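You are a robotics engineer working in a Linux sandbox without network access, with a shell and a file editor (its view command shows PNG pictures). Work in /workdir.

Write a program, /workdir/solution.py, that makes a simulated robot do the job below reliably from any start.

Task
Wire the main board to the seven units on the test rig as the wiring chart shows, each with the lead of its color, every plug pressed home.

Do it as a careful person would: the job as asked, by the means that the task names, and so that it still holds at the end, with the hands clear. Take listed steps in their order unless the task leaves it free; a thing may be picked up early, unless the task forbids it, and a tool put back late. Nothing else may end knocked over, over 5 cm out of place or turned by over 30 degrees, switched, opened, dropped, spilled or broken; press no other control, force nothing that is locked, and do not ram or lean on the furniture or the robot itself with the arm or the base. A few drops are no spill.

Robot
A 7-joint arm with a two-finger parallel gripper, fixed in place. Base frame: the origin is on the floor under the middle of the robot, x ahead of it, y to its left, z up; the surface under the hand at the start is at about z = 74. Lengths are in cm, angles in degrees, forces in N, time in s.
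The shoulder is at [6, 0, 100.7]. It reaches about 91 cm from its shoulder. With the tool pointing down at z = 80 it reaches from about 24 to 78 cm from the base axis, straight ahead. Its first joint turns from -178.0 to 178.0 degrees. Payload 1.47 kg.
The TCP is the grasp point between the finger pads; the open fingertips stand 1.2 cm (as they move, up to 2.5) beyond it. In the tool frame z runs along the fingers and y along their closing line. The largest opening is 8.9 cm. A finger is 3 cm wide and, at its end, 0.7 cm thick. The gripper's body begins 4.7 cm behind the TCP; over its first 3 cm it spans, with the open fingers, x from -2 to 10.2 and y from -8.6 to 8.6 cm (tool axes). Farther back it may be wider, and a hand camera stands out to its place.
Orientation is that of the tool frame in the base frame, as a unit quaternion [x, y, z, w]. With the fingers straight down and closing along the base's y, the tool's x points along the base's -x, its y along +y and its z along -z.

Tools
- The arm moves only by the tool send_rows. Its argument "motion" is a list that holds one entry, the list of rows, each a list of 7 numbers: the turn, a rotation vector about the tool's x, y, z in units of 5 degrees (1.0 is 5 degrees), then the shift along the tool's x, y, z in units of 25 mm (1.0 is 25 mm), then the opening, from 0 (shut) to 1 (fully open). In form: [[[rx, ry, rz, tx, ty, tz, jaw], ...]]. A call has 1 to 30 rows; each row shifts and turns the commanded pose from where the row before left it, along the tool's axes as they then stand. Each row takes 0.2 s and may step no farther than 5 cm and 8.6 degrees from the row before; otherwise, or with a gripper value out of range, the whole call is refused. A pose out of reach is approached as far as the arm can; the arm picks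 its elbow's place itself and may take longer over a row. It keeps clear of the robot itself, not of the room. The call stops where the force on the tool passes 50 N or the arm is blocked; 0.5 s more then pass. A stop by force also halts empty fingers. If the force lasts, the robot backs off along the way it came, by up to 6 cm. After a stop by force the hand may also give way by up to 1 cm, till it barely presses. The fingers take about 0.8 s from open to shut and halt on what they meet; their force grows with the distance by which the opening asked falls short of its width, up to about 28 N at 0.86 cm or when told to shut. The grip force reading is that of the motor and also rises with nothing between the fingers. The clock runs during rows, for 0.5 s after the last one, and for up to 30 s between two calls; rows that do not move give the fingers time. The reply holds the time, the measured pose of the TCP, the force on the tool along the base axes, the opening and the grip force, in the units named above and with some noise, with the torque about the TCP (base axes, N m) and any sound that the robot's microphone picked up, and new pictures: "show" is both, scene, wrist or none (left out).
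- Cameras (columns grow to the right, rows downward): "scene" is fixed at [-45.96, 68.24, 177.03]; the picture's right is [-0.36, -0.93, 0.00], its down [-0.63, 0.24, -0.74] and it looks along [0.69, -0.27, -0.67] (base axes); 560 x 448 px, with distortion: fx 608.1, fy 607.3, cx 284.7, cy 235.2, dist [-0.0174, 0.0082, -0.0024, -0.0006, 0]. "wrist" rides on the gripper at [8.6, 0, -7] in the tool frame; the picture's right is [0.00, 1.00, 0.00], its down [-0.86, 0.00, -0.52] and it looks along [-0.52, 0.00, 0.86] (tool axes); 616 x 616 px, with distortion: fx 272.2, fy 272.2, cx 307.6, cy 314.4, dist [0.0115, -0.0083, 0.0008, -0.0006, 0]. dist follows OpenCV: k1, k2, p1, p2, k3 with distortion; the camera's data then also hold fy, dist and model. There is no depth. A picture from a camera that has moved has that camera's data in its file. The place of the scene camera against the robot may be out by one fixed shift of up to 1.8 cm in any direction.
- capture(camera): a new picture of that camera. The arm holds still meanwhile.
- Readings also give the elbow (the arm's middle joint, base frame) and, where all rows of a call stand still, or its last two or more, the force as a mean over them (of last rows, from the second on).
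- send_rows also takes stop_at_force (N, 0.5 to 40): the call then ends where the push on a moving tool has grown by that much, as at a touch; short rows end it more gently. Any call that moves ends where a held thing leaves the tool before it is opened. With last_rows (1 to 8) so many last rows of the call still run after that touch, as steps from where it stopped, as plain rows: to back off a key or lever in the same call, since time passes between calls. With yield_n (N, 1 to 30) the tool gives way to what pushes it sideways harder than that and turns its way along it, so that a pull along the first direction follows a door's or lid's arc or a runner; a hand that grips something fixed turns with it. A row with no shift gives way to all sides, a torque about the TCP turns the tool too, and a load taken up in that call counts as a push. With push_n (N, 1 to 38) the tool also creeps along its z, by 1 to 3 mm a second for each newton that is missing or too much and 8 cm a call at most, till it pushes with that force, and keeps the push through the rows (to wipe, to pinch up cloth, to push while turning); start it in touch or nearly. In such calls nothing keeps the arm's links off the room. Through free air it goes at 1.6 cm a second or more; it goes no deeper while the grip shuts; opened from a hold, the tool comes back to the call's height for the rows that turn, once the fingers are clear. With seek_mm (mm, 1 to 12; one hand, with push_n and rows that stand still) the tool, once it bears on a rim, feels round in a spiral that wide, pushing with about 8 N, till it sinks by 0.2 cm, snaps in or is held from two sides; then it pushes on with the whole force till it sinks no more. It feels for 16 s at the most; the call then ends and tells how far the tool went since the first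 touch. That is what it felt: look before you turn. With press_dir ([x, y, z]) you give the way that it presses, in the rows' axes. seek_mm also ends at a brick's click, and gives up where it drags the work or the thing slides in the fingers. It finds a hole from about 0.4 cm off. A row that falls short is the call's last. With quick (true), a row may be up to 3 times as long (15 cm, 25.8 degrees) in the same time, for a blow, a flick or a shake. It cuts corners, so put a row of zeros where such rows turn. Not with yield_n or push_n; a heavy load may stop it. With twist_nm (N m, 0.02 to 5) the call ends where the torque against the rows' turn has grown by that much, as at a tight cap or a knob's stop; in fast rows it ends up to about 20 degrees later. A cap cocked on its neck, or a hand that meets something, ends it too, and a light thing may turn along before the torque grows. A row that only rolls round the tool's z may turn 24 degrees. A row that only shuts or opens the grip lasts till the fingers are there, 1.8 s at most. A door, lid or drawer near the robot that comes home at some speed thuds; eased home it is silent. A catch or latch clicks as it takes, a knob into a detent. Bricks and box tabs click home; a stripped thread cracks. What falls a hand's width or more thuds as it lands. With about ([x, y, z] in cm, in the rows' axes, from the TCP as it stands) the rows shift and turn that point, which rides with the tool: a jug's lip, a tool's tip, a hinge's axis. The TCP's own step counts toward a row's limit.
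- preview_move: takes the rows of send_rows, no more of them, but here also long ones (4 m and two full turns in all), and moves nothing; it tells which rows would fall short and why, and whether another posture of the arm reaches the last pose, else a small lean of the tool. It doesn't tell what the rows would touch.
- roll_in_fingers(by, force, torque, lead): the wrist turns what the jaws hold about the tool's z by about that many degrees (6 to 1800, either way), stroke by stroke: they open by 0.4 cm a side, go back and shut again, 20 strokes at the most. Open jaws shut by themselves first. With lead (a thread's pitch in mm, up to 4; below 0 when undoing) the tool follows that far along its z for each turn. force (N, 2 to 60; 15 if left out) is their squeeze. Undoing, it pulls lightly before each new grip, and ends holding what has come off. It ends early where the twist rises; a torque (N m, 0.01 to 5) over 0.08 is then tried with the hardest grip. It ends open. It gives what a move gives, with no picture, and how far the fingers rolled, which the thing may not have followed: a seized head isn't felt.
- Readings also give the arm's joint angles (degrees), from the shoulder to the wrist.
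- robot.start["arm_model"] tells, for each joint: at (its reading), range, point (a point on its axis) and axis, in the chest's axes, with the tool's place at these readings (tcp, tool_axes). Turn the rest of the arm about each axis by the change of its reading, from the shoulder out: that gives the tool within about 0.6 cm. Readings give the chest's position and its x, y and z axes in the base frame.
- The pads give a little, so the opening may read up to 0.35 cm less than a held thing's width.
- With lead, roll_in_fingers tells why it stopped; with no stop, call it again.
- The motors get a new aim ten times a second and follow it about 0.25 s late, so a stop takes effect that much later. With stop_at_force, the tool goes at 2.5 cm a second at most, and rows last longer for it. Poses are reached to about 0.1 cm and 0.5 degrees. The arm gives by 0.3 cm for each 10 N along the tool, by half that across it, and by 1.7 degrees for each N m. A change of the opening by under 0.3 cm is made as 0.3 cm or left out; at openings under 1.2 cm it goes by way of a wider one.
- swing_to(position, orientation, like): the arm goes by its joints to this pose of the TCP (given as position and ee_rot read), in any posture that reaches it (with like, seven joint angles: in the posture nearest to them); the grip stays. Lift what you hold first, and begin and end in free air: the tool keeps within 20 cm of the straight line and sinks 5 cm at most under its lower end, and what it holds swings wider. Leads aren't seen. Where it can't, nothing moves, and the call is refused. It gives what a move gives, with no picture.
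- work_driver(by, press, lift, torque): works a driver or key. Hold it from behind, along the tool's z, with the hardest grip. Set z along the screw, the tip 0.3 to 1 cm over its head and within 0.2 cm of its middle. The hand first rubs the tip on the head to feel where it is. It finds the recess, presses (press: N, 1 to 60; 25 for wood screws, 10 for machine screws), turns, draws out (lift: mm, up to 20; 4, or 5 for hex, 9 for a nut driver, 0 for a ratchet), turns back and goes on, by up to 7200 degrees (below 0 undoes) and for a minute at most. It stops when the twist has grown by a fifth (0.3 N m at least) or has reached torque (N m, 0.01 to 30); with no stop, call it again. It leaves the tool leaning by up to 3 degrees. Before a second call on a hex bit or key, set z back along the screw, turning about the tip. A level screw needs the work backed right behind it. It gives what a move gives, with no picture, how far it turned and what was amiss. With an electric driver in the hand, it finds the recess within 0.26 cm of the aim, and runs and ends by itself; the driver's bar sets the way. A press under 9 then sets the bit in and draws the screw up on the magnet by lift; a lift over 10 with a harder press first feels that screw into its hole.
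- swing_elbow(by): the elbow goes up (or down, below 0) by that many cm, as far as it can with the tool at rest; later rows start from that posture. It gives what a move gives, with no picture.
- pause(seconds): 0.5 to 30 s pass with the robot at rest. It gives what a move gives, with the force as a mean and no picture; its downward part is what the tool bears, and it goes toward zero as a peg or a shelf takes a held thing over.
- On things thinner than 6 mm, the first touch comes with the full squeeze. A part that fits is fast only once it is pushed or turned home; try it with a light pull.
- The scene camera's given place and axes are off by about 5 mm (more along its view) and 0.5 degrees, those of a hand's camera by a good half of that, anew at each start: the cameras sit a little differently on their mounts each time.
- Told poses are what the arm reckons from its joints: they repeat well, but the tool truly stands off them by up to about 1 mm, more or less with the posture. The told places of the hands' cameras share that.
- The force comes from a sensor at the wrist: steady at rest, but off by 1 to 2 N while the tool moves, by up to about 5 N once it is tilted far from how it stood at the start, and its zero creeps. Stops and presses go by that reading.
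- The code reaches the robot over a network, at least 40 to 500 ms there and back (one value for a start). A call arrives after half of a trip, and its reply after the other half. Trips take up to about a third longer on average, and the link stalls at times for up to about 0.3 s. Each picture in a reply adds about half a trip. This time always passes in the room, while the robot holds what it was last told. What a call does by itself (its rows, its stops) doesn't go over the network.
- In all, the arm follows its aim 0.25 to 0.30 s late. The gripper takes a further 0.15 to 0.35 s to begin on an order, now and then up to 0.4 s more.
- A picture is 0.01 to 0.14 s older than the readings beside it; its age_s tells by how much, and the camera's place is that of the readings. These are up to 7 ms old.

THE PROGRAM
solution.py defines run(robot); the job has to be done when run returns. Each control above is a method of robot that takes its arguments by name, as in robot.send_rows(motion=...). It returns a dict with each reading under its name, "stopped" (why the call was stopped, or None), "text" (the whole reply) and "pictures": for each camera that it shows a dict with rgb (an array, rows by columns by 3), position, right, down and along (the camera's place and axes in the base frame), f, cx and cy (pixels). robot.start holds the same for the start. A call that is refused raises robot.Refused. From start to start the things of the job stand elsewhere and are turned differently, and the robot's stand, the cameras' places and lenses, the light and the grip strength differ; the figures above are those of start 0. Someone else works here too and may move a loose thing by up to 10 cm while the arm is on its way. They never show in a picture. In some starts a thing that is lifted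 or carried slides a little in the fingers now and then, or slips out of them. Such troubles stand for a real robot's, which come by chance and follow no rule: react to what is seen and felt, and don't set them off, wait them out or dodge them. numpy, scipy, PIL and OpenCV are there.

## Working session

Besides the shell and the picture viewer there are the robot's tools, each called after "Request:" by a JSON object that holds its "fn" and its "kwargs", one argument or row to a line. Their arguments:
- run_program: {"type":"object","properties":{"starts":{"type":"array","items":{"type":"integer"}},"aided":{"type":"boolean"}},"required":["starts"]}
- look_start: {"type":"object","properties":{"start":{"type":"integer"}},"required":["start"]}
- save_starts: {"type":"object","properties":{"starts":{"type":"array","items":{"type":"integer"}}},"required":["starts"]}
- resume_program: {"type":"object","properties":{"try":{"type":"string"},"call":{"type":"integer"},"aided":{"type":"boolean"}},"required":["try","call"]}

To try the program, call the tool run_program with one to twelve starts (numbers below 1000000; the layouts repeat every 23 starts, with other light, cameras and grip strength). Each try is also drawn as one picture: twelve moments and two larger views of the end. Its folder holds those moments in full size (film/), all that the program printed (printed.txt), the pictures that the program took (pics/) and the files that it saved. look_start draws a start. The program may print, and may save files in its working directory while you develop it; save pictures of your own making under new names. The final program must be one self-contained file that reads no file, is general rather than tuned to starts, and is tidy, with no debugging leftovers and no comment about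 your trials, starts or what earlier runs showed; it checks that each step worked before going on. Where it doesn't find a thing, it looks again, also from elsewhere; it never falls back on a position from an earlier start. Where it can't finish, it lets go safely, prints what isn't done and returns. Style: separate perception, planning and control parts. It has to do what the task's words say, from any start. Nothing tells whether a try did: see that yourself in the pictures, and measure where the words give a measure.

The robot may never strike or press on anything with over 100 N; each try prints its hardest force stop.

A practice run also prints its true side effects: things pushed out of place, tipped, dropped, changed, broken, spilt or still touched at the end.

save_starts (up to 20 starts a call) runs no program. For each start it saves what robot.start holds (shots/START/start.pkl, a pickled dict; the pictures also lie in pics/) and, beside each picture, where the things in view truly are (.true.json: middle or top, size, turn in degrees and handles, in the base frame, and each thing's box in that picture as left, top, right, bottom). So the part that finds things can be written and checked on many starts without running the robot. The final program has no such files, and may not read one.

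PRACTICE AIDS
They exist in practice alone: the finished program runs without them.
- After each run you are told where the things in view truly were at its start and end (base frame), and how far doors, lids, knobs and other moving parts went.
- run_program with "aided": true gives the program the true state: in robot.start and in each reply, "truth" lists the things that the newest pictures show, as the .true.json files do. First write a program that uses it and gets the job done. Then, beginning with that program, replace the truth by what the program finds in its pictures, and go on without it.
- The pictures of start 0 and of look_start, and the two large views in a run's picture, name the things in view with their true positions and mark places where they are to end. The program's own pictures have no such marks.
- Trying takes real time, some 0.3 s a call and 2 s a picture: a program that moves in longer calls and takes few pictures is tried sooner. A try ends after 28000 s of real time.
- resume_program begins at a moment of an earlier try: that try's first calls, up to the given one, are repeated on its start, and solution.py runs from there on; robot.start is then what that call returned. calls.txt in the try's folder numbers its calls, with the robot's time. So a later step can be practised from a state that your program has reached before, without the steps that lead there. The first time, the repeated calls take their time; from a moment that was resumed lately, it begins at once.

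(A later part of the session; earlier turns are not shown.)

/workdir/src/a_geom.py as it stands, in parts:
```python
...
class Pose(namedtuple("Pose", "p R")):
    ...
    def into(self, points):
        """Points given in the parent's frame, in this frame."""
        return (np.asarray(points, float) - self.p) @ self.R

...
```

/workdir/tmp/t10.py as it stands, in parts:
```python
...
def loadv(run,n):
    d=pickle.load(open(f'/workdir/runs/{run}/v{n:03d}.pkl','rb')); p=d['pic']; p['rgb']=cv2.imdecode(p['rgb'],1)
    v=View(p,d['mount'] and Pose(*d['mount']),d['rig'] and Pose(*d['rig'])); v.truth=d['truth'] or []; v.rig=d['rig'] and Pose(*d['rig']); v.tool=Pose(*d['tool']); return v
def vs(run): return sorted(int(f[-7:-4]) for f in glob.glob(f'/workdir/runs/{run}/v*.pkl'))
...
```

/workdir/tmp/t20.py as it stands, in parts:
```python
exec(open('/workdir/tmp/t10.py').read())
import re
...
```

```bash
cd /workdir; cat src/b1_view.py src/b4_plug.py
```

```text
# ---------------------------------------------------------------- perception: pictures

# Range of hue in degrees and least saturation of each lead's plastic; white is told apart otherwise.
HUES = {"red": (-14, 9, 0.5), "orange": (11, 33, 0.5), "yellow": (40, 64, 0.48), "green": (108, 141, 0.48),
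        "blue": (217, 243, 0.52), "purple": (251, 295, 0.42)}


class View:
    """A picture with the camera that took it."""

    def __init__(self, picture, mount=None, rig=None):
        self.rgb, self.rig = picture["rgb"], rig
        self.matrix = np.array([[picture["f"], 0, picture["cx"]],
                                [0, picture.get("fy", picture["f"]), picture["cy"]], [0, 0, 1]])
        self.dist = np.array(picture.get("dist", np.zeros(5)), float)
        told = np.column_stack([picture["right"], picture["down"], picture["along"]])
        self.told = Pose(np.array(picture["position"], float), from_rotvec(rotvec(told)))
        self.camera = self.told if mount is None else self.told @ mount
        self.hsv = cv2.cvtColor(cv2.GaussianBlur(self.rgb.astype(np.float32) / 255, (0, 0), 0.6), cv2.COLOR_RGB2HSV)
        self.kept = {}

    def layers(self, colour):
        """An image of four layers: likeness to a lead's colour, darkness, not hidden by the hand, not before the rig."""
        if colour not in self.kept:
            clear, plain = np.ones((2, *self.rgb.shape[:2]), np.float32)
            clear[520:] = 0
            if self.rig is not None:
                rows, cols = np.indices(plain.shape)[:, ::2, ::2]
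                place = self.rig.into(self.on_level(np.column_stack([cols.ravel(), rows.ravel()]), BENCH_Z + 0.4))
                plain = cv2.resize(np.float32((abs(place[:, 0]) > 23) | (abs(place[:, 1] - 3.5) > 11)).reshape(rows.shape),
                                   plain.shape[::-1])
            self.kept[colour] = np.dstack([likeness(self, colour) * clear, darkness(self), clear, plain]).astype(np.float32)
        return self.kept[colour]

    def project(self, points, camera=None):
        """Pixels of points in the base frame; far outside the picture for what is behind the camera."""
        local = (camera or self.camera).into(points)
        depth = np.maximum(local[..., 2], 1e-3)
        x, y = local[..., 0] / depth, local[..., 1] / depth
        k1, k2, p1, p2, k3 = self.dist
        r2 = np.minimum(x * x + y * y, 3.0)
        gain = 1 + r2 * (k1 + r2 * (k2 + r2 * k3))
        bent = np.stack([x * gain + 2 * p1 * x * y + p2 * (r2 + 2 * x * x),
                         y * gain + p1 * (r2 + 2 * y * y) + 2 * p2 * x * y], axis=-1)
        return np.clip(bent * np.diag(self.matrix)[:2] + self.matrix[:2, 2], -9999, 9999)

    def rays(self, pixels):
        flat = cv2.undistortPoints(np.asarray(pixels, float).reshape(-1, 1, 2), self.matrix, self.dist)[:, 0]
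        return unit(np.column_stack([flat, np.ones(len(flat))]) @ self.camera.R.T)

    def on_level(self, pixels, z):
        """Where the pixels' rays meet the level plane at height z."""
        rays = self.rays(pixels)
        return self.camera.p + rays * (z - self.camera.p[2]) / np.minimum(rays[:, 2:], -1e-3)

    def scale(self, points):
        """Pixels per cm at these points."""
        return self.matrix[0, 0] / np.maximum(self.camera.into(points)[..., 2], 1.0)

    def sample(self, image, points):
        """The image's values at a 2-D array of points; 0 outside the picture."""
        pixels = self.project(points).astype(np.float32)
        return cv2.remap(image, pixels[..., 0], pixels[..., 1], cv2.INTER_LINEAR)


def grid(frame, xs, ys):
    """Points in the frame's x-y plane; rows follow ys and columns follow xs."""
    x, y = np.meshgrid(xs, ys)
    return frame.out(np.stack([x, y, np.zeros_like(x)], axis=-1))


def hue_mask(hsv, low, high, saturation):
    return ((hsv[..., 0] - low) % 360 <= high - low) & (hsv[..., 1] >= saturation) & (hsv[..., 2] > 0.06)


def disc(radius):
    return cv2.getStructuringElement(cv2.MORPH_ELLIPSE, (2 * radius + 1, 2 * radius + 1))


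def locate_board(view):
    """The rig's rough frame from the green main board in one picture, and how well the board shows."""
    pitch = 0.5
    xs, ys = np.arange(0, 100, pitch), np.arange(-80, 80, pitch)
    green = hue_mask(view.hsv, 115, 180, 0.35).astype(np.float32)
    flat = view.sample(green, grid(Pose(UP * (BENCH_Z + 1.8), np.eye(3)), xs, ys))
    offsets = grid(Pose(np.zeros(3), np.eye(3)), *[np.arange(-19, 19.1, pitch)] * 2)
    found = []
    for angle in range(0, 180, 3):
        beyond = np.maximum(abs(offsets @ level(angle)) - 14, abs(offsets @ level(angle + 90)) - 4.5)
        inside, ring = beyond < 0, (beyond > 0.5) & (beyond < 3.5)
        scores = cv2.filter2D(flat, -1, inside / inside.sum() - 2 * ring / ring.sum(), borderType=cv2.BORDER_CONSTANT)
        _, score, _, (col, row) = cv2.minMaxLoc(scores)
        middle = np.array([xs[col], ys[row], BENCH_Z])
        facing = angle if level(angle + 90) @ middle > 0 else angle + 180
        found.append((Pose(middle + 1.8 * level(facing + 90), turn(UP, facing)), score))
    return max(found, key=lambda item: item[1])



# ---------------------------------------------------------------- perception: plugs and leads

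# A plug's frame: origin in the middle of its body, z toward its pin, y across its wider faces.
ROUND_BODY, FLAT_BODY = np.array([0.7, 0.7, 1.2]), np.array([0.6, 0.9, 1.2])
PIN_LENGTH, BOOT_LENGTH = 0.9, 0.9
# The shifts (0 to 2) and turns (3 to 5) along a plug's own axes that a fit may use.
ANY_WAY, SLIDING = (0, 1, 2, 3, 4, 5), (1, 2, 3)

Lead = namedtuple("Lead", "colour body board unit")


def ramp(values, zero, one):
    return np.clip((values - zero) / (one - zero), 0, 1)


def likeness(view, colour):
    """How much each pixel looks like a lead's plastic, from 0 to 1."""
    hue, saturation, value = np.moveaxis(view.hsv, 2, 0)
    if colour != "white":
        low, high, least = HUES[colour]
        return (ramp(abs(wrap(hue - (low + high) / 2)) - (high - low) / 2, 3, -3)
                * ramp(saturation, least - 0.1, least + 0.1) * ramp(value, 0.04, 0.08))
    bench = hue_mask(view.hsv, 185, 220, 0.1).astype(np.float32) + 1e-6
    around = cv2.blur(np.dstack([saturation * bench, value * bench, bench]), (61, 61))
    tint, shine = around[..., 0] / around[..., 2], around[..., 1] / around[..., 2]
    bluish = abs(wrap(hue - 205)) < 70
    return (ramp(saturation / np.where(bluish, np.clip(tint, 0.12, 0.4), 0.4), 0.65, 0.35)
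            * ramp(value / (shine + 1e-3), 0.3, 0.5)).astype(np.float32)


def darkness(view):
    """How much each pixel looks like a plug's black boot, from 0 to 1."""
    value = view.hsv[..., 2]
    around = cv2.morphologyEx(value, cv2.MORPH_CLOSE, np.ones((31, 31), np.uint8))
    return ramp(value / np.clip(around, 0.1, 0.6), 0.55, 0.2)


def ray_gap(origins, rays, half):
    """By how much each ray passes outside a box round the origin; below 0 where it goes through."""
    a, b = [1, 2, 0], [2, 0, 1]
    first, second = rays[a], rays[b]
    gaps = abs(origins[a] * second - origins[b] * first) - half[a, None] * abs(second) - half[b, None] * abs(first)
    return (gaps / np.sqrt(first ** 2 + second ** 2 + 1e-9)).max(axis=0)


class Outline:
    """The pictures round one place, against which a plug's pose is scored and fitted."""

    def __init__(self, views, lead, centre, pitch):
        self.lead, self.pitch = lead, pitch
        steps = np.arange(-2.7, 2.71, pitch)
        parts = []
        for view in views:
            points = grid(Pose(centre, axes(centre - view.camera.p, view.camera.R[:, 0])), steps, steps)
            blur = 0.5 * pitch * view.scale(centre)
            layers = view.sample(cv2.GaussianBlur(view.layers(lead.colour), (0, 0), blur), points).reshape(-1, 4)
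            rays = unit(points.reshape(-1, 3) - view.camera.p)
            soft = np.hypot(0.7 * pitch, 0.8 / view.scale(centre))
            parts.append(np.column_stack([layers, rays, np.tile(np.r_[view.camera.p, soft], (len(rays), 1))]))
        table = np.vstack(parts)
        table = table[table[:, 2] > 0.99].T.astype(np.float32)
        self.colour, self.dark, _, self.plain = table[:4]
        self.rays, self.origins, self.soft = table[4:7], table[7:10], table[10]

    def draw(self, pose):
        """Where a plug in this pose shows its body, its boot and its pin, and each ray's gap to its body."""
        R, body = pose.R.T.astype(np.float32), self.lead.body
        origins, rays = R @ (self.origins - pose.p[:, None].astype(np.float32)), R @ self.rays

        def cover(along, half, rounding):
            gap = ray_gap(origins - np.float32([[0], [0], [along]]), rays, np.float32(half) - rounding) - rounding
            return 0.5 - 0.5 * np.tanh(gap / (1.2 * self.soft)), gap

        shell, gap = cover(0, body, 0.25)
        boot = cover(-body[2] - BOOT_LENGTH / 2, [0.33, 0.33, BOOT_LENGTH / 2], 0.25)[0]
        pin = cover(body[2] + PIN_LENGTH / 2, [*np.where(body[:2] > 0.8, 0.6, 0.2), PIN_LENGTH / 2], 0.12)[0]
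        boot = boot * (1 - shell * (origins[2] > -body[2]))
        pin = pin * (1 - shell * (origins[2] < body[2]))
        return shell * (1 - boot) * (1 - pin), boot, pin, gap

    def misses(self, pose):
        """Colour missing inside the body, colour beyond it before the bare bench, and light on the boot."""
        shell, boot, pin, _ = self.draw(pose)
        excused = np.maximum(1 - self.plain, pin) if self.lead.colour == "white" else 0.7 * (1 - self.plain)
        colour = (shell - self.colour) * np.where(shell < self.colour, 1 - excused, 1)
        return self.pitch * np.r_[colour, 0.7 * np.maximum(boot - self.dark, 0)]

    def cost(self, pose):
        return float((self.misses(pose) ** 2).sum())

    def fit(self, pose, freedom, rounds, height=None):
        """The best pose near this one; with `height`, its lowest point stays that far over the bench."""
        def nudged(step):
            moved = pose @ Pose(step[:3], from_rotvec(step[3:]))
            return moved if height is None else moved.moved(UP * (height - hover(self.lead, moved)))

        basis = np.eye(6)[list(freedom)]
        for _ in range(rounds):
            misses = self.misses(nudged(np.zeros(6)))
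            slopes = np.array([self.misses(nudged(0.02 * step)) - misses for step in basis]) / 0.02
            pose = nudged(-np.linalg.solve(slopes @ slopes.T + 0.02 * np.eye(len(basis)), slopes @ misses) @ basis)
        return pose

    def quality(self, pose):
        """Near 1 where the colour fills the outline and ends at it, and the boot is dark."""
        shell, boot, _, gap = self.draw(pose)
        inside, ring = shell > 0.8, ((gap > 0.15) & (gap < 0.5)) * (0.1 + self.plain)
        if inside.sum() * self.pitch ** 2 < 1.0:
            return 0.0
        pale = ((boot > 0.6) * (1 - self.dark)).sum() / ((boot > 0.6).sum() + 0.1 / self.pitch ** 2)
        return float(self.colour[inside].mean() - (self.colour * ring).sum() / (ring.sum() + 1e-3) - 0.3 * pale)


def hover(lead, plug):
    """How high a plug's lowest point is over the bench."""
    slopes = abs(plug.R[2])
    body, tip = slopes @ lead.body, -plug.R[2, 2] * (lead.body[2] + PIN_LENGTH) + 0.15
    return plug.p[2] - max(body, tip) - BENCH_Z


def plug_axes(yaw, pitch=0.0, roll=0.0):
    """A plug that points along a heading, dipped by `pitch`; without roll its x is up."""
    return axes(level(yaw), UP) @ turn([0, 1, 0], -pitch) @ turn(UP, roll)


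def fit_lying(view, lead, centre):
    """The pose of a plug that lies flat near a place, and its quality."""
    rough = Outline([view], lead, centre, 0.2)
    guesses = sorted((Pose(centre, plug_axes(yaw)) for yaw in range(0, 360, 20)), key=rough.cost)
    best = min((rough.fit(guess, SLIDING, 5) for guess in guesses[:2]), key=rough.cost)
    fine = Outline([view], lead, best.p, 0.09)
    pose = fine.fit(best, SLIDING, 5)
    return pose, fine.quality(pose)


def fit_standing(views, lead, centre):
    """The pose of a plug in whatever attitude near a place, and its quality."""
    rough = Outline(views, lead, centre, 0.2)
    guesses = sorted((Pose(centre, plug_axes(*angles))
                      for angles in itertools.product(range(0, 360, 20), (0, 30, 60), (0, 45, 90, 135))), key=rough.cost)
    pose = min((rough.fit(guess, ANY_WAY, 5) for guess in guesses[:6]), key=lambda fit: rough.cost(fit) + max(fit.R[2, 2], 0))
    fine = Outline(views, lead, pose.p, 0.09)
    pose = fine.fit(pose, ANY_WAY, 4)
    height = 0.0 if hover(lead, pose) < 0.35 else None
    pose = min((fine.fit(pose.turned(UP, roll), ANY_WAY, 6, height) for roll in (0, 45, 90, 135)), key=fine.cost)
    if height is not None and abs(pose.R[2, 2]) < 0.1:
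        flat = fine.fit(Pose(pose.p, plug_axes(heading(pose.R[:, 2]))), SLIDING, 5, height)
        pose = flat if fine.cost(flat) < fine.cost(pose) + 0.25 * len(views) else pose
    return pose, fine.quality(pose)


def follow_plug(view, lead, plug, width):
    """A known plug's pose after a small shift over the bench; None if it no longer shows there.

    `width` is the size of its body along the pose's y."""
    lead = lead._replace(body=np.array([lead.body[:2].sum() - width / 2, width / 2, lead.body[2]]))
    pose = plug
    for pitch in (0.25, 0.09):
        outline = Outline([view], lead, pose.p, pitch)
        pose = outline.fit(pose, SLIDING, 5, hover(lead, plug))
    return pose if outline.quality(pose) > 0.45 and np.linalg.norm(pose.p - plug.p) < 1.5 else None


def blobs(view, lead, z):
    """The pixels at which something of the lead's colour and of a plug's size shows, about at height z."""
    mask = view.layers(lead.colour)[..., 0] > 0.5
    depth = cv2.distanceTransform(mask.astype(np.uint8), cv2.DIST_L2, 5)
    peaks = (depth >= cv2.dilate(depth, disc(5))) & (depth > 1.9)
    if not peaks.any():
        return []
    pixels = np.argwhere(peaks)[:, ::-1]
    scales = view.scale(view.on_level(pixels, z))
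    radii = depth[peaks] / scales
    found = []
    for index in np.argsort(-radii):
        pixel, scale = pixels[index], scales[index]
        if 0.42 < radii[index] < 1.7 and all(np.linalg.norm(pixel - other) > 1.8 * scale for other in found):
            near = np.argwhere(depth > 0.6 * radii[index] * scale)[:, ::-1]
            found.append(near[np.linalg.norm(near - pixel, axis=1) < 1.5 * scale].mean(axis=0))
    return found


def crossing(first, first_ray, second, second_ray):
    """The point at which two rays come nearest, and how far apart they are there."""
    depths = np.linalg.lstsq(np.column_stack([first_ray, -second_ray]), second - first, rcond=None)[0]
    a, b = first + depths[0] * first_ray, second + depths[1] * second_ray
    return (a + b) / 2, float(np.linalg.norm(a - b))


def lying_plugs(view, lead, allowed):
    """The lead's plugs that one view shows on the bench, the clearest first."""
    found = []
    for pixel in blobs(view, lead, BENCH_Z + 0.7):
        place = view.on_level([pixel], BENCH_Z + lead.body[0])[0]
        if allowed(place, view):
            found.append(fit_lying(view, lead, place))
    return distinct(found, 0.6)


def standing_plugs(views, lead, allowed):
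    """The lead's plugs in whatever attitude, from two views, the clearest first."""
    rays = [[view.rays([pixel])[0] for pixel in blobs(view, lead, BENCH_Z + 1.2)] for view in views]
    found = []
    for first, second in itertools.product(*rays):
        place, apart = crossing(views[0].camera.p, first, views[1].camera.p, second)
        if apart < 0.8 and -0.3 < place[2] - BENCH_Z < 6 and all(allowed(place, view) for view in views):
            found.append(fit_standing(views, lead, place))
    return distinct(found, 0.55)


def distinct(found, least):
    kept = []
    for pose, quality in sorted(found, key=lambda item: -item[1]):
        if quality > least and all(np.linalg.norm(pose.p - other.p) > 1.5 for other in kept):
            kept.append(pose)
    return kept[:2]


def foreign(view, others, points):
    """How much each of these points looks like one of the other leads."""
    return np.max([view.sample(view.layers(other.colour), points)[..., 0] for other in others] + [0 * points[..., 0]], axis=0)


def crowded(view, plug, others):
    """Whether another lead lies where the fingers would come down beside this plug."""
    floor = Pose(np.r_[plug.p[:2], BENCH_Z + 0.3], axes(UP, plug.R[:, 2]))
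    return foreign(view, others, grid(floor, np.arange(-1.8, 0.8, 0.1), np.arange(-2.3, 2.31, 0.1))).mean() > 0.025


def buried_length(view, lead, ends, others):
    """For how many cm other leads lie over the cord between these two plugs."""
    pitch = 0.15
    first, last = (end.out([0, 0, -2.2]) * [1, 1, 0] + UP * (BENCH_Z + 0.25) for end in ends)
    points = grid(Pose(first, axes(UP, last - first)), np.arange(0, np.linalg.norm(last - first) + pitch, pitch),
                  np.arange(-60, 61) * pitch)
    own = view.sample(view.layers(lead.colour), points)[..., 0]
    rows = np.arange(len(own))
    bends = 0.05 * (rows[:, None] - rows) ** 2.0
    cost, buried = 0.3 * abs(rows - 60.0), np.zeros(len(rows))
    for shown, covered in zip(own.T, np.maximum(foreign(view, others, points) - own, 0).T):
        origin = np.argmin(cost + bends, axis=1)
        cost, buried = cost[origin] + bends[rows, origin] + 1 - shown, buried[origin] + covered * pitch
    return float(buried[np.argmin(cost + 0.3 * abs(rows - 60.0))])
```

```bash
cd /workdir; cat > tmp/s1.py <<'E'
exec(open('/workdir/tmp/t10.py').read())
import sys
out=sys.argv[1]; cols=int(sys.argv[2]); sc=float(sys.argv[3]); L=[]
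for a in sys.argv[4:]:
    run,ns=a.split(':')
    for n in ns.split(','):
        V=vs(run); n=int(n); n=V[n] if n<0 else max(k for k in V if k<=n)
        im=cv2.resize(loadv(run,n).rgb[...,::-1].copy(),None,fx=sc,fy=sc,interpolation=cv2.INTER_AREA if sc<1 else cv2.INTER_CUBIC)
        cv2.putText(im,f'{run[-7:]} {n}',(3,14),0,0.5,(0,255,255),1); L.append(im)
while len(L)%cols: L.append(L[0]*0)
cv2.imwrite(out,np.vstack([np.hstack(L[i:i+cols]) for i in range(0,len(L),cols)]))
E
cat tmp/ld.py; python tmp/s1.py tmp/o.png 3 1 013_start11:-4,-3,-1 013_start1:-4,-3,-1
```

```text
import glob,pickle,json,time
for _f in sorted(glob.glob('/workdir/src/[abc]*.py')): exec(open(_f).read())
np.set_printoptions(precision=2,suppress=True,linewidth=200)
def reps(run,pat='*'): return [pickle.load(open(f,'rb')) for f in sorted(glob.glob(f'/workdir/runs/{run}/rep_{pat}.pkl'))]
def save(n,im): cv2.imwrite(n,np.ascontiguousarray(im[...,::-1]) if im.ndim==3 else im)
def tile(L,cols):
    L=list(L)
    while len(L)%cols: L.append(L[0]*0)
    return np.vstack([np.hstack(L[i:i+cols]) for i in range(0,len(L),cols)])
```

View /workdir/tmp/o.png

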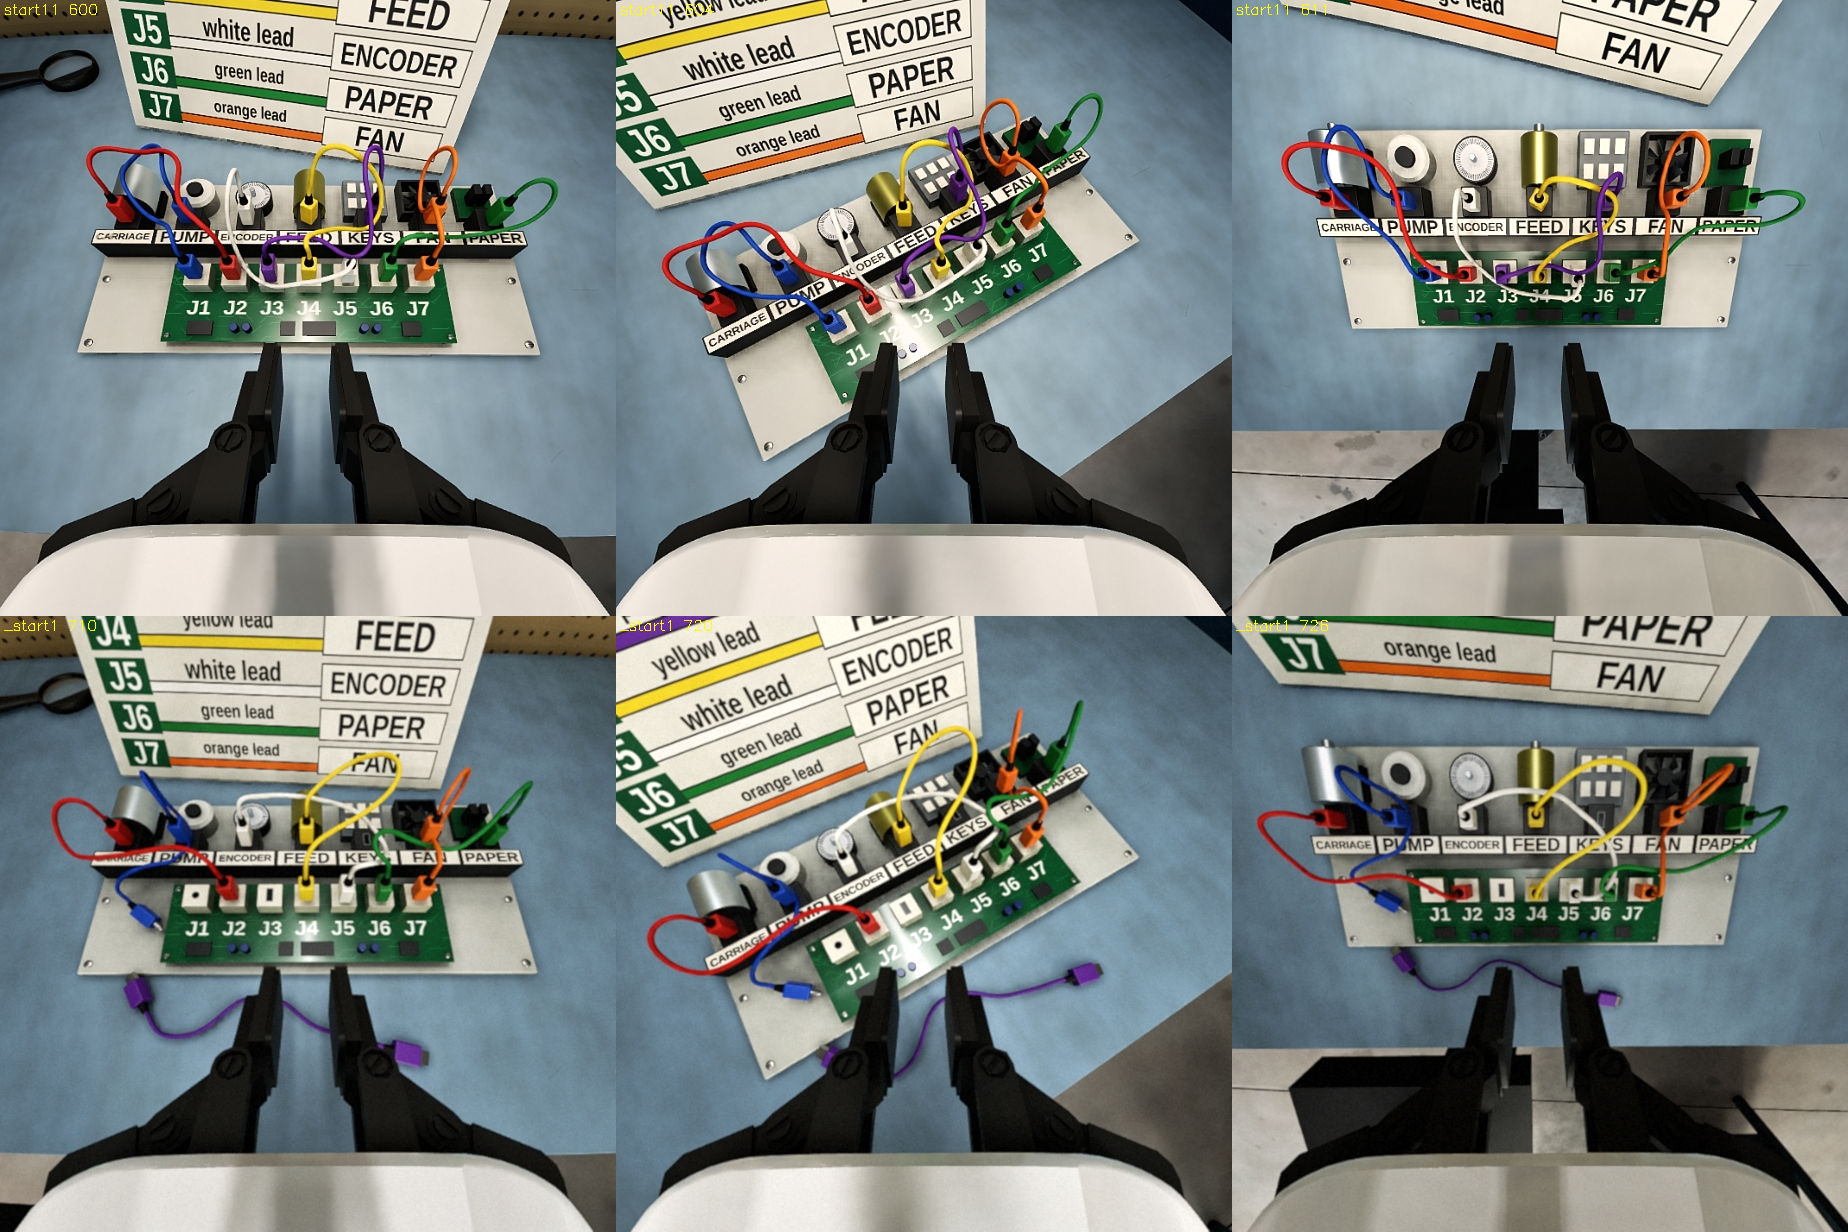

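```bash
cd /workdir; python -c "
exec(open('tmp/t10.py').read())
print([k for k in vs('013_start1') if 170<k<220 or 650<k<695]); print([k for k in vs('013_start0') if 728<k<790])"; sed -n '203,212p;673,678p' runs/013_start1/calls.txt | cut -c1-200; python tmp/s1.py tmp/o.png 3 1 013_start1:177,211,663,689 013_start0:740,774
```

```text
[172, 177, 211, 216, 651, 656, 658, 663, 680, 682, 685, 687, 692]
[733, 735, 740, 759, 761, 766, 768, 772, 774, 779, 781, 785]
203 345.1 s send_rows
204 349.3 s swing_to
205 350.5 s send_rows
206 352.5 s send_rows
207 354.3 s send_rows
208 356.1 s send_rows
209 362.9 s send_rows
210 364.5 s send_rows
211 364.8 s capture
212 367.5 s send_rows
673 1174.2 s send_rows
674 1175.7 s send_rows
675 1177.3 s send_rows
676 1179.3 s send_rows
677 1184.3 s swing_to
678 1185.7 s send_rows
```

View /workdir/tmp/o.png

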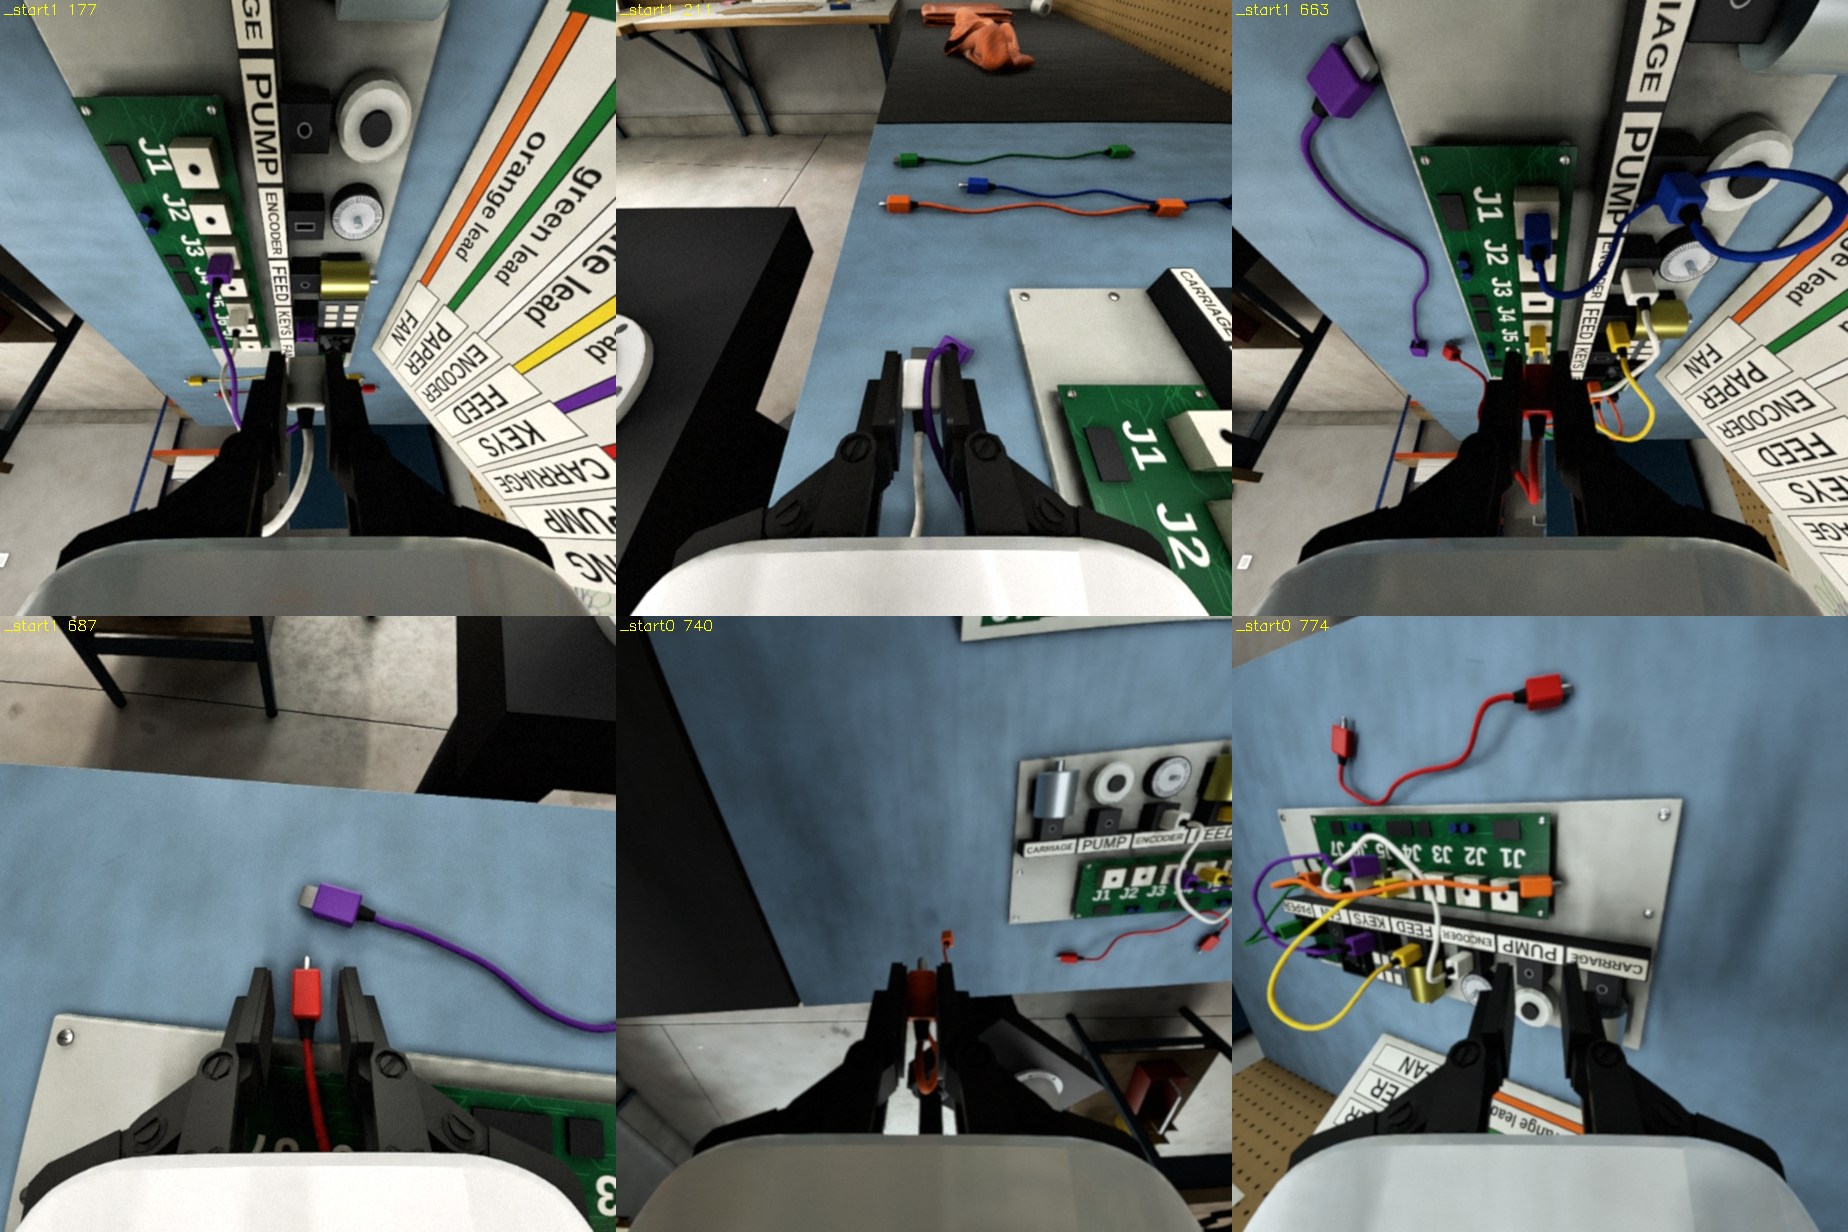

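```bash
cd /workdir; python -c "
exec(open('tmp/t10.py').read())
for r in ['013_start0','013_start1','013_start3','013_start11']:
  import re
  for l in open(f'runs/{r}/log.txt'):
    if 'carried' in l:
      n=int(l[1:].split()[0]); v=loadv(r,n); print(r[-2:],n,v.rig.into(v.tool.p).round(0),end=' | ')
  print()
"; sed -n '735,743p' runs/013_start0/calls.txt | cut -c1-200; head -3 runs/013_start0/calls.txt; cat src/c_kin.py
```

```text
t0 38 [-6.  0. 14.] | t0 67 [ 8.  7. 18.] | t0 122 [ 5.  0. 14.] | t0 170 [-9.  7. 18.] | t0 204 [ 9.  0. 14.] | t0 259 [-11. -14.   6.] | t0 279 [ 9. -0. 14.] | t0 315 [19.  6. 18.] | t0 365 [-12. -14.   7.] | t0 387 [-12.  -0.  14.] | t0 447 [-11. -14.   6.] | t0 487 [-9. -0. 14.] | t0 519 [-19.   5.  18.] | t0 625 [-11. -14.   6.] | t0 649 [ 12. -14.   7.] | t0 676 [ 2.  0. 14.] | t0 707 [ 0.  5. 18.] | t0 740 [-34.   5.  30.] | t0 785 [13.  5. 18.] | t0 840 [13.  5. 18.] | t0 879 [-9.  0. 14.] | t0 921 [-11. -14.   6.] | t0 943 [-8.  0. 14.] | t0 976 [-19.   4.  18.] | 
t1 34 [-5. -0. 14.] | t1 63 [ 8.  7. 18.] | t1 94 [ 6. -0. 14.] | t1 121 [-8.  7. 18.] | t1 177 [-8.  7. 18.] | t1 211 [-11. -14.   6.] | t1 239 [ 1. -0. 14.] | t1 269 [-6.  5. 18.] | t1 299 [ 9. -0. 14.] | t1 332 [21.  7. 18.] | t1 367 [-13.   0.  14.] | t1 394 [-13.   5.  18.] | t1 437 [12.  0. 14.] | t1 466 [13.  5. 18.] | t1 504 [-12. -14.   7.] | t1 528 [ 2. -0. 14.] | t1 581 [-11. -14.   6.] | t1 604 [ 2. -0. 14.] | t1 631 [ 0.  6. 18.] | t1 663 [-9.  0. 14.] | t1 692 [-19.   5.  18.] | 
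t3 38 [ 6.  0. 14.] | t3 75 [-8.  7. 18.] | t3 115 [-11. -14.   6.] | t3 139 [ 5.  0. 14.] | t3 170 [-7.  5. 18.] | t3 231 [-12. -14.   7.] | t3 304 [ 3.  0. 14.] | t3 359 [ 12. -14.   7.] | t3 379 [ 2.  0. 14.] | t3 408 [ 0.  5. 18.] | t3 441 [-13.  -0.  14.] | t3 470 [-13.   4.  18.] | t3 508 [-5.  0. 14.] | t3 536 [ 8.  7. 18.] | t3 574 [-9.  0. 14.] | t3 603 [-19.   5.  18.] | t3 653 [-19.   6.  18.] | t3 689 [12. -2. 14.] | t3 721 [13.  4. 18.] | t3 790 [-12. -14.   8.] | 
11 34 [-5. -0. 14.] | 11 63 [ 6.  5. 18.] | 11 111 [-12. -14.   7.] | 11 136 [ 5. -0. 14.] | 11 165 [-8.  7. 18.] | 11 199 [-13.  -0.  14.] | 11 229 [-13.   5.  18.] | 11 269 [ 9. -0. 14.] | 11 300 [18.  7. 18.] | 11 339 [13.  0. 14.] | 11 371 [13.  5. 18.] | 11 408 [ 2. -0. 14.] | 11 438 [-0.  5. 18.] | 11 485 [-1.  4. 18.] | 11 528 [ 12. -14.   7.] | 11 549 [-9.  0. 14.] | 11 581 [-19.   5.  18.] | 
735 1259.8 s capture
736 1264.9 s send_rows
737 1267.6 s send_rows
738 1268.8 s send_rows
739 1270.3 s send_rows
740 1271.9 s send_rows
741 1273.5 s send_rows
742 1275.0 s send_rows
743 1276.5 s send_rows
1 4.0 s swing_to
2 5.6 s swing_to
3 6.8 s send_rows

# ---------------------------------------------------------------- planning: the arm

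# Spheres that cover wrist, gripper body and camera, in the tool frame: x, y, z, radius.
HAND = np.array([[0, 0, -25, 4.2], [0, 0, -20, 4.0], [0, 0, -15, 4.0], [0, 2.3, -10.5, 3.2], [0, -2.3, -10.5, 3.2],
                 [0, 3.4, -6.3, 2.2], [0, -3.4, -6.3, 2.2], [0, 0, -6.5, 2.2], [9.0, 0, -7.8, 2.2], [6.0, 0, -10.0, 1.2]])
# Spheres that cover one finger; y counts outward from its pad.
FINGER = np.array([[x, 0.35, z, 0.35] for x in (-1.2, -0.4, 0.4, 1.2) for z in (2.15, 1.3, 0.4)] +
                  [[x, y, z, r] for x in (-0.8, 0.8) for y, z, r in ((0.7, -0.8, 0.7), (1.0, -2.2, 0.9), (2.0, -3.8, 1.3))])
FINGER_REACH, FINGER_WIDTH = 2.45, 3.0


class Kinematics:
    """The arm's model; every method works on a batch of postures (degrees)."""

    def __init__(self, start):
        model = start["arm_model"]
        chest = Pose(np.array(start["chest position"], float), np.array(start["chest axes"], float).T)
        self.zero = np.array(model["at"], float)
        self.low, self.high = np.array(model["range"], float).T
        self.points = chest.out(model["point"])
        self.axes = unit(np.array(model["axis"], float) @ chest.R.T)
        self.cross = np.array([np.cross(np.eye(3), axis) for axis in self.axes])
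        self.tool = Pose(chest.out(model["tcp"]),
                         from_rotvec(rotvec(chest.R @ np.array(model["tool_axes"], float).T)))

    def forward(self, q):
        """Tool positions and rotations, and each joint's point and axis."""
        count = len(q)
        angles = np.radians(q - self.zero)[:, :, None, None]
        joints = np.eye(3) + np.sin(angles) * self.cross + (1 - np.cos(angles)) * (self.cross @ self.cross)
        R, shift = np.tile(np.eye(3), (count, 1, 1)), np.zeros((count, 3))
        points, directions = np.empty((count, 7, 3)), np.empty((count, 7, 3))
        for i in range(7):
            points[:, i], directions[:, i] = R @ self.points[i] + shift, R @ self.axes[i]
            R = R @ joints[:, i]
            shift = points[:, i] - R @ self.points[i]
        return R @ self.tool.p + shift, R @ self.tool.R, points, directions

    def inverse(self, pose, q, rounds):
        """Least joint motion from q to the pose, as the arm itself resolves it; also the miss in cm."""
        for remaining in range(rounds, -1, -1):
            p, R, points, directions = self.forward(q)
            error = np.hstack([(pose.p - p) / 30, rotvec(pose.R @ R.transpose(0, 2, 1))])
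            if not remaining:
                return q, 30 * np.linalg.norm(error, axis=1)
            Jt = np.concatenate([np.cross(directions, p[:, None] - points) / 30, directions], axis=2)
            step = (Jt @ np.linalg.solve(Jt.transpose(0, 2, 1) @ Jt + 1e-3 * np.eye(6), error[..., None]))[..., 0]
            step *= np.minimum(1, 0.4 / (np.abs(step).max(axis=1, keepdims=True) + 1e-9))
            q = np.clip(q + np.degrees(step), self.low, self.high)

    def postures(self, pose, near):
        """A spread of distinct postures that reach the pose."""
        bearing = heading(pose.p - self.points[0])
        seeds = [near] + [[wrap(bearing - swivel * side), side * (20 + 0.5 * abs(swivel)), swivel * side, 100,
                           roll, pitch, spin]
                          for swivel in (-60, -30, 0, 30, 60) for side in (1, -1)
                          for roll, pitch in ((0, 70), (80, 70), (-80, 70), (150, 30), (-150, 30))
                          for spin in (-110, 0, 110)]
        q, miss = self.inverse(pose, np.array(seeds, float), 22)
        kept = []
        for posture in q[miss < 0.05]:
            if all(np.abs(posture - other).max() > 12 for other in kept):
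                kept.append(posture)
        return np.array(kept).reshape(-1, 7)

    def spheres(self, q):
        """Centres and radii of spheres that cover elbow, forearm, wrist and hand."""
        p, R, points, a = self.forward(q)
        elbow, wrist = points[:, 3], points[:, 5]
        links = [(elbow, 5.5), (elbow - 6 * a[:, 3], 5.5), (wrist - 25 * a[:, 4], 5.0),
                 (wrist - 25 * a[:, 4] - 6 * a[:, 3], 5.0), (wrist - 17 * a[:, 4], 4.8),
                 (wrist - 9 * a[:, 4] - 3 * a[:, 5], 4.5), (wrist + a[:, 5], 4.0), (wrist - 4.5 * a[:, 5], 4.2)]
        hand = p[:, None] + HAND[:, :3] @ R.transpose(0, 2, 1)
        return (np.concatenate([np.stack([c for c, _ in links], axis=1), hand], axis=1),
                np.r_[[r for _, r in links], HAND[:, 3]])

    def self_clearance(self, centres, radii):
        """The gap between wrist or hand and the arm's own column, stand and upper arm."""
        shoulder, outer, size = self.points[0], centres[:, 6:], radii[6:]
        nearest = shoulder + UP * np.clip(outer[..., 2:] - shoulder[2], -100, 0)
        column = np.linalg.norm(outer - nearest, axis=2) - size - 9.0
        limb = centres[:, :1] - shoulder
        share = np.clip(((outer - shoulder) * limb).sum(2) / (limb ** 2).sum(2), 0, 1)
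        upper = np.linalg.norm(outer - shoulder - share[..., None] * limb, axis=2) - size - 7.5
        hand = np.linalg.norm(centres[:, 11:, None] - centres[:, None, 2:6], axis=3) - radii[11:, None] - radii[2:6]
        return np.minimum(np.minimum(column, upper).min(axis=1), hand.min(axis=(1, 2)) + 1.0)


class Room:
    """What the arm must keep off: the bench top and a set of boxes."""

    def __init__(self, boxes=()):
        self.boxes = dict(boxes)

    def put(self, name, frame, low, high):
        low, high = np.array(low, float), np.array(high, float)
        self.boxes[name] = (Pose(frame.out((low + high) / 2), frame.R), (high - low) / 2)

    def box_gap(self, points):
        gap = np.full(points.shape[:-1], np.inf)
        for frame, half in self.boxes.values():
            beyond = np.abs(frame.into(points)) - half
            gap = np.minimum(gap, np.linalg.norm(np.maximum(beyond, 0), axis=-1) + np.minimum(beyond.max(axis=-1), 0))
        return gap

    def gap(self, points):
        return np.minimum(points[..., 2] - BENCH_Z, self.box_gap(points))

    def hand_gap(self, tool, opening):
        """The clearance of the hand and its fingers at this pose and opening."""
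        finger = FINGER + [0, opening / 2, 0, 0]
        spheres = np.vstack([HAND + [0, 0, 0, 0.2], finger, finger * [1, -1, 1, 1]])
        return float((self.gap(tool.out(spheres[:, :3])) - spheres[:, 3]).min())


class Planner:
    """Chooses postures in which a tool path stays reachable and clear, and ways to get into them."""

    def __init__(self, kinematics, room):
        self.kinematics, self.room = kinematics, room
        self.random = np.random.default_rng(0)

    def margin(self, q):
        """The smallest reserve of each posture, in cm or what counts as much; below 0 is unsafe."""
        model = self.kinematics
        centres, radii = model.spheres(q)
        gaps = self.room.gap(centres) - radii
        hand = gaps[:, -len(HAND):].min(axis=1)
        limits = np.minimum(q - model.low, model.high - q).min(axis=1)
        return np.minimum.reduce([gaps[:, :-len(HAND)].min(axis=1) - 2.0, np.where(hand < 0, hand - 2, np.inf),
                                  model.self_clearance(centres, radii) - 2.0, (limits - 2) / 3, (q[:, 3] - 25) / 4])

    def follow(self, q, start, waypoints):
        """The margins when the tool goes along the waypoints from each of the postures q."""
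        worst, q = np.full(len(q), np.inf), q.copy()
        for pose in subdivide(start, waypoints, 4.0, 10.0):
            live = worst >= -2
            if not live.any():
                break
            before = q[live]
            q[live], miss = self.kinematics.inverse(pose, before, 3)
            jump = np.abs(q[live] - before).max(axis=1)
            worst[live] = np.minimum.reduce([worst[live], self.margin(q[live]), np.where(miss > 0.3, -9, np.inf),
                                             (50 - jump) / 5])
        return worst

    def can_follow(self, now, start, waypoints, reserve=0.0):
        return self.follow(now[None], start, waypoints)[0] >= reserve

    def starts(self, now, waypoints, reserve):
        """Postures at the first waypoint from which the rest can be followed, the best first."""
        q = self.kinematics.postures(waypoints[0], now)
        if not len(q):
            return q
        margins = np.minimum(self.margin(q), self.follow(q, waypoints[0], waypoints[1:]))
        elbow = self.kinematics.forward(q)[2][:, 3, 2] - self.kinematics.points[0, 2]
        worth = np.minimum(margins, 3.0) + np.minimum(elbow, 20) / 12 - np.abs(q - now).max(axis=1) / 100
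        return q[[index for index in np.argsort(-worth) if margins[index] >= reserve]]

    def swing_margin(self, starts, goals):
        """The margins of straight joint moves, which must stay high and near the straight line."""
        shares = np.linspace(0, 1, 15)[:, None, None]
        q = (starts + shares * (goals - starts)).reshape(-1, 7)
        tips = self.kinematics.forward(q)[0].reshape(len(shares), -1, 3)
        astray = np.linalg.norm(tips - tips[0] - shares * (tips[-1] - tips[0]), axis=2)
        sunk = np.minimum(tips[0, :, 2], tips[-1, :, 2]) - tips[..., 2]
        centres, radii = self.kinematics.spheres(q)
        low = (self.room.gap(centres) - radii).min(axis=1).reshape(len(shares), -1)
        margins = [self.margin(q).reshape(len(shares), -1), low - 4, self.room.gap(tips) - 8, 16 - astray, 3.5 - sunk]
        margins = np.array(margins)
        return (margins[:, 1:] - np.minimum(margins[:, :1], 0) * (1.5 - 1.5 * shares[1:, 0])).min(axis=(0, 1))

    def swings(self, now, goal):
        """Postures to swing through in order to reach the goal; empty if no safe way is found."""
        if self.swing_margin(now[None], goal[None])[0] >= 0:
            return [goal]
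        for stops, spread in ((1, 15), (1, 35), (2, 20), (2, 40)):
            shares = np.linspace(0, 1, stops + 2)[:, None, None]
            chains = now + shares * (goal - now) + np.zeros((1, 300, 7))
            chains[1:-1] += self.random.normal(0, spread, (1, 300, 7)) + self.random.normal(0, 8, (stops, 300, 7))
            safe = np.minimum.reduce([self.swing_margin(a, b) for a, b in zip(chains, chains[1:])]) >= 0
            safe &= (chains[1:-1, :, 3] < 145).all(axis=0)
            if safe.any():
                lengths = np.abs(np.diff(chains, axis=0)).max(axis=2).sum(axis=0)
                return list(chains[1:, np.argmin(np.where(safe, lengths, np.inf))])
        return []
```

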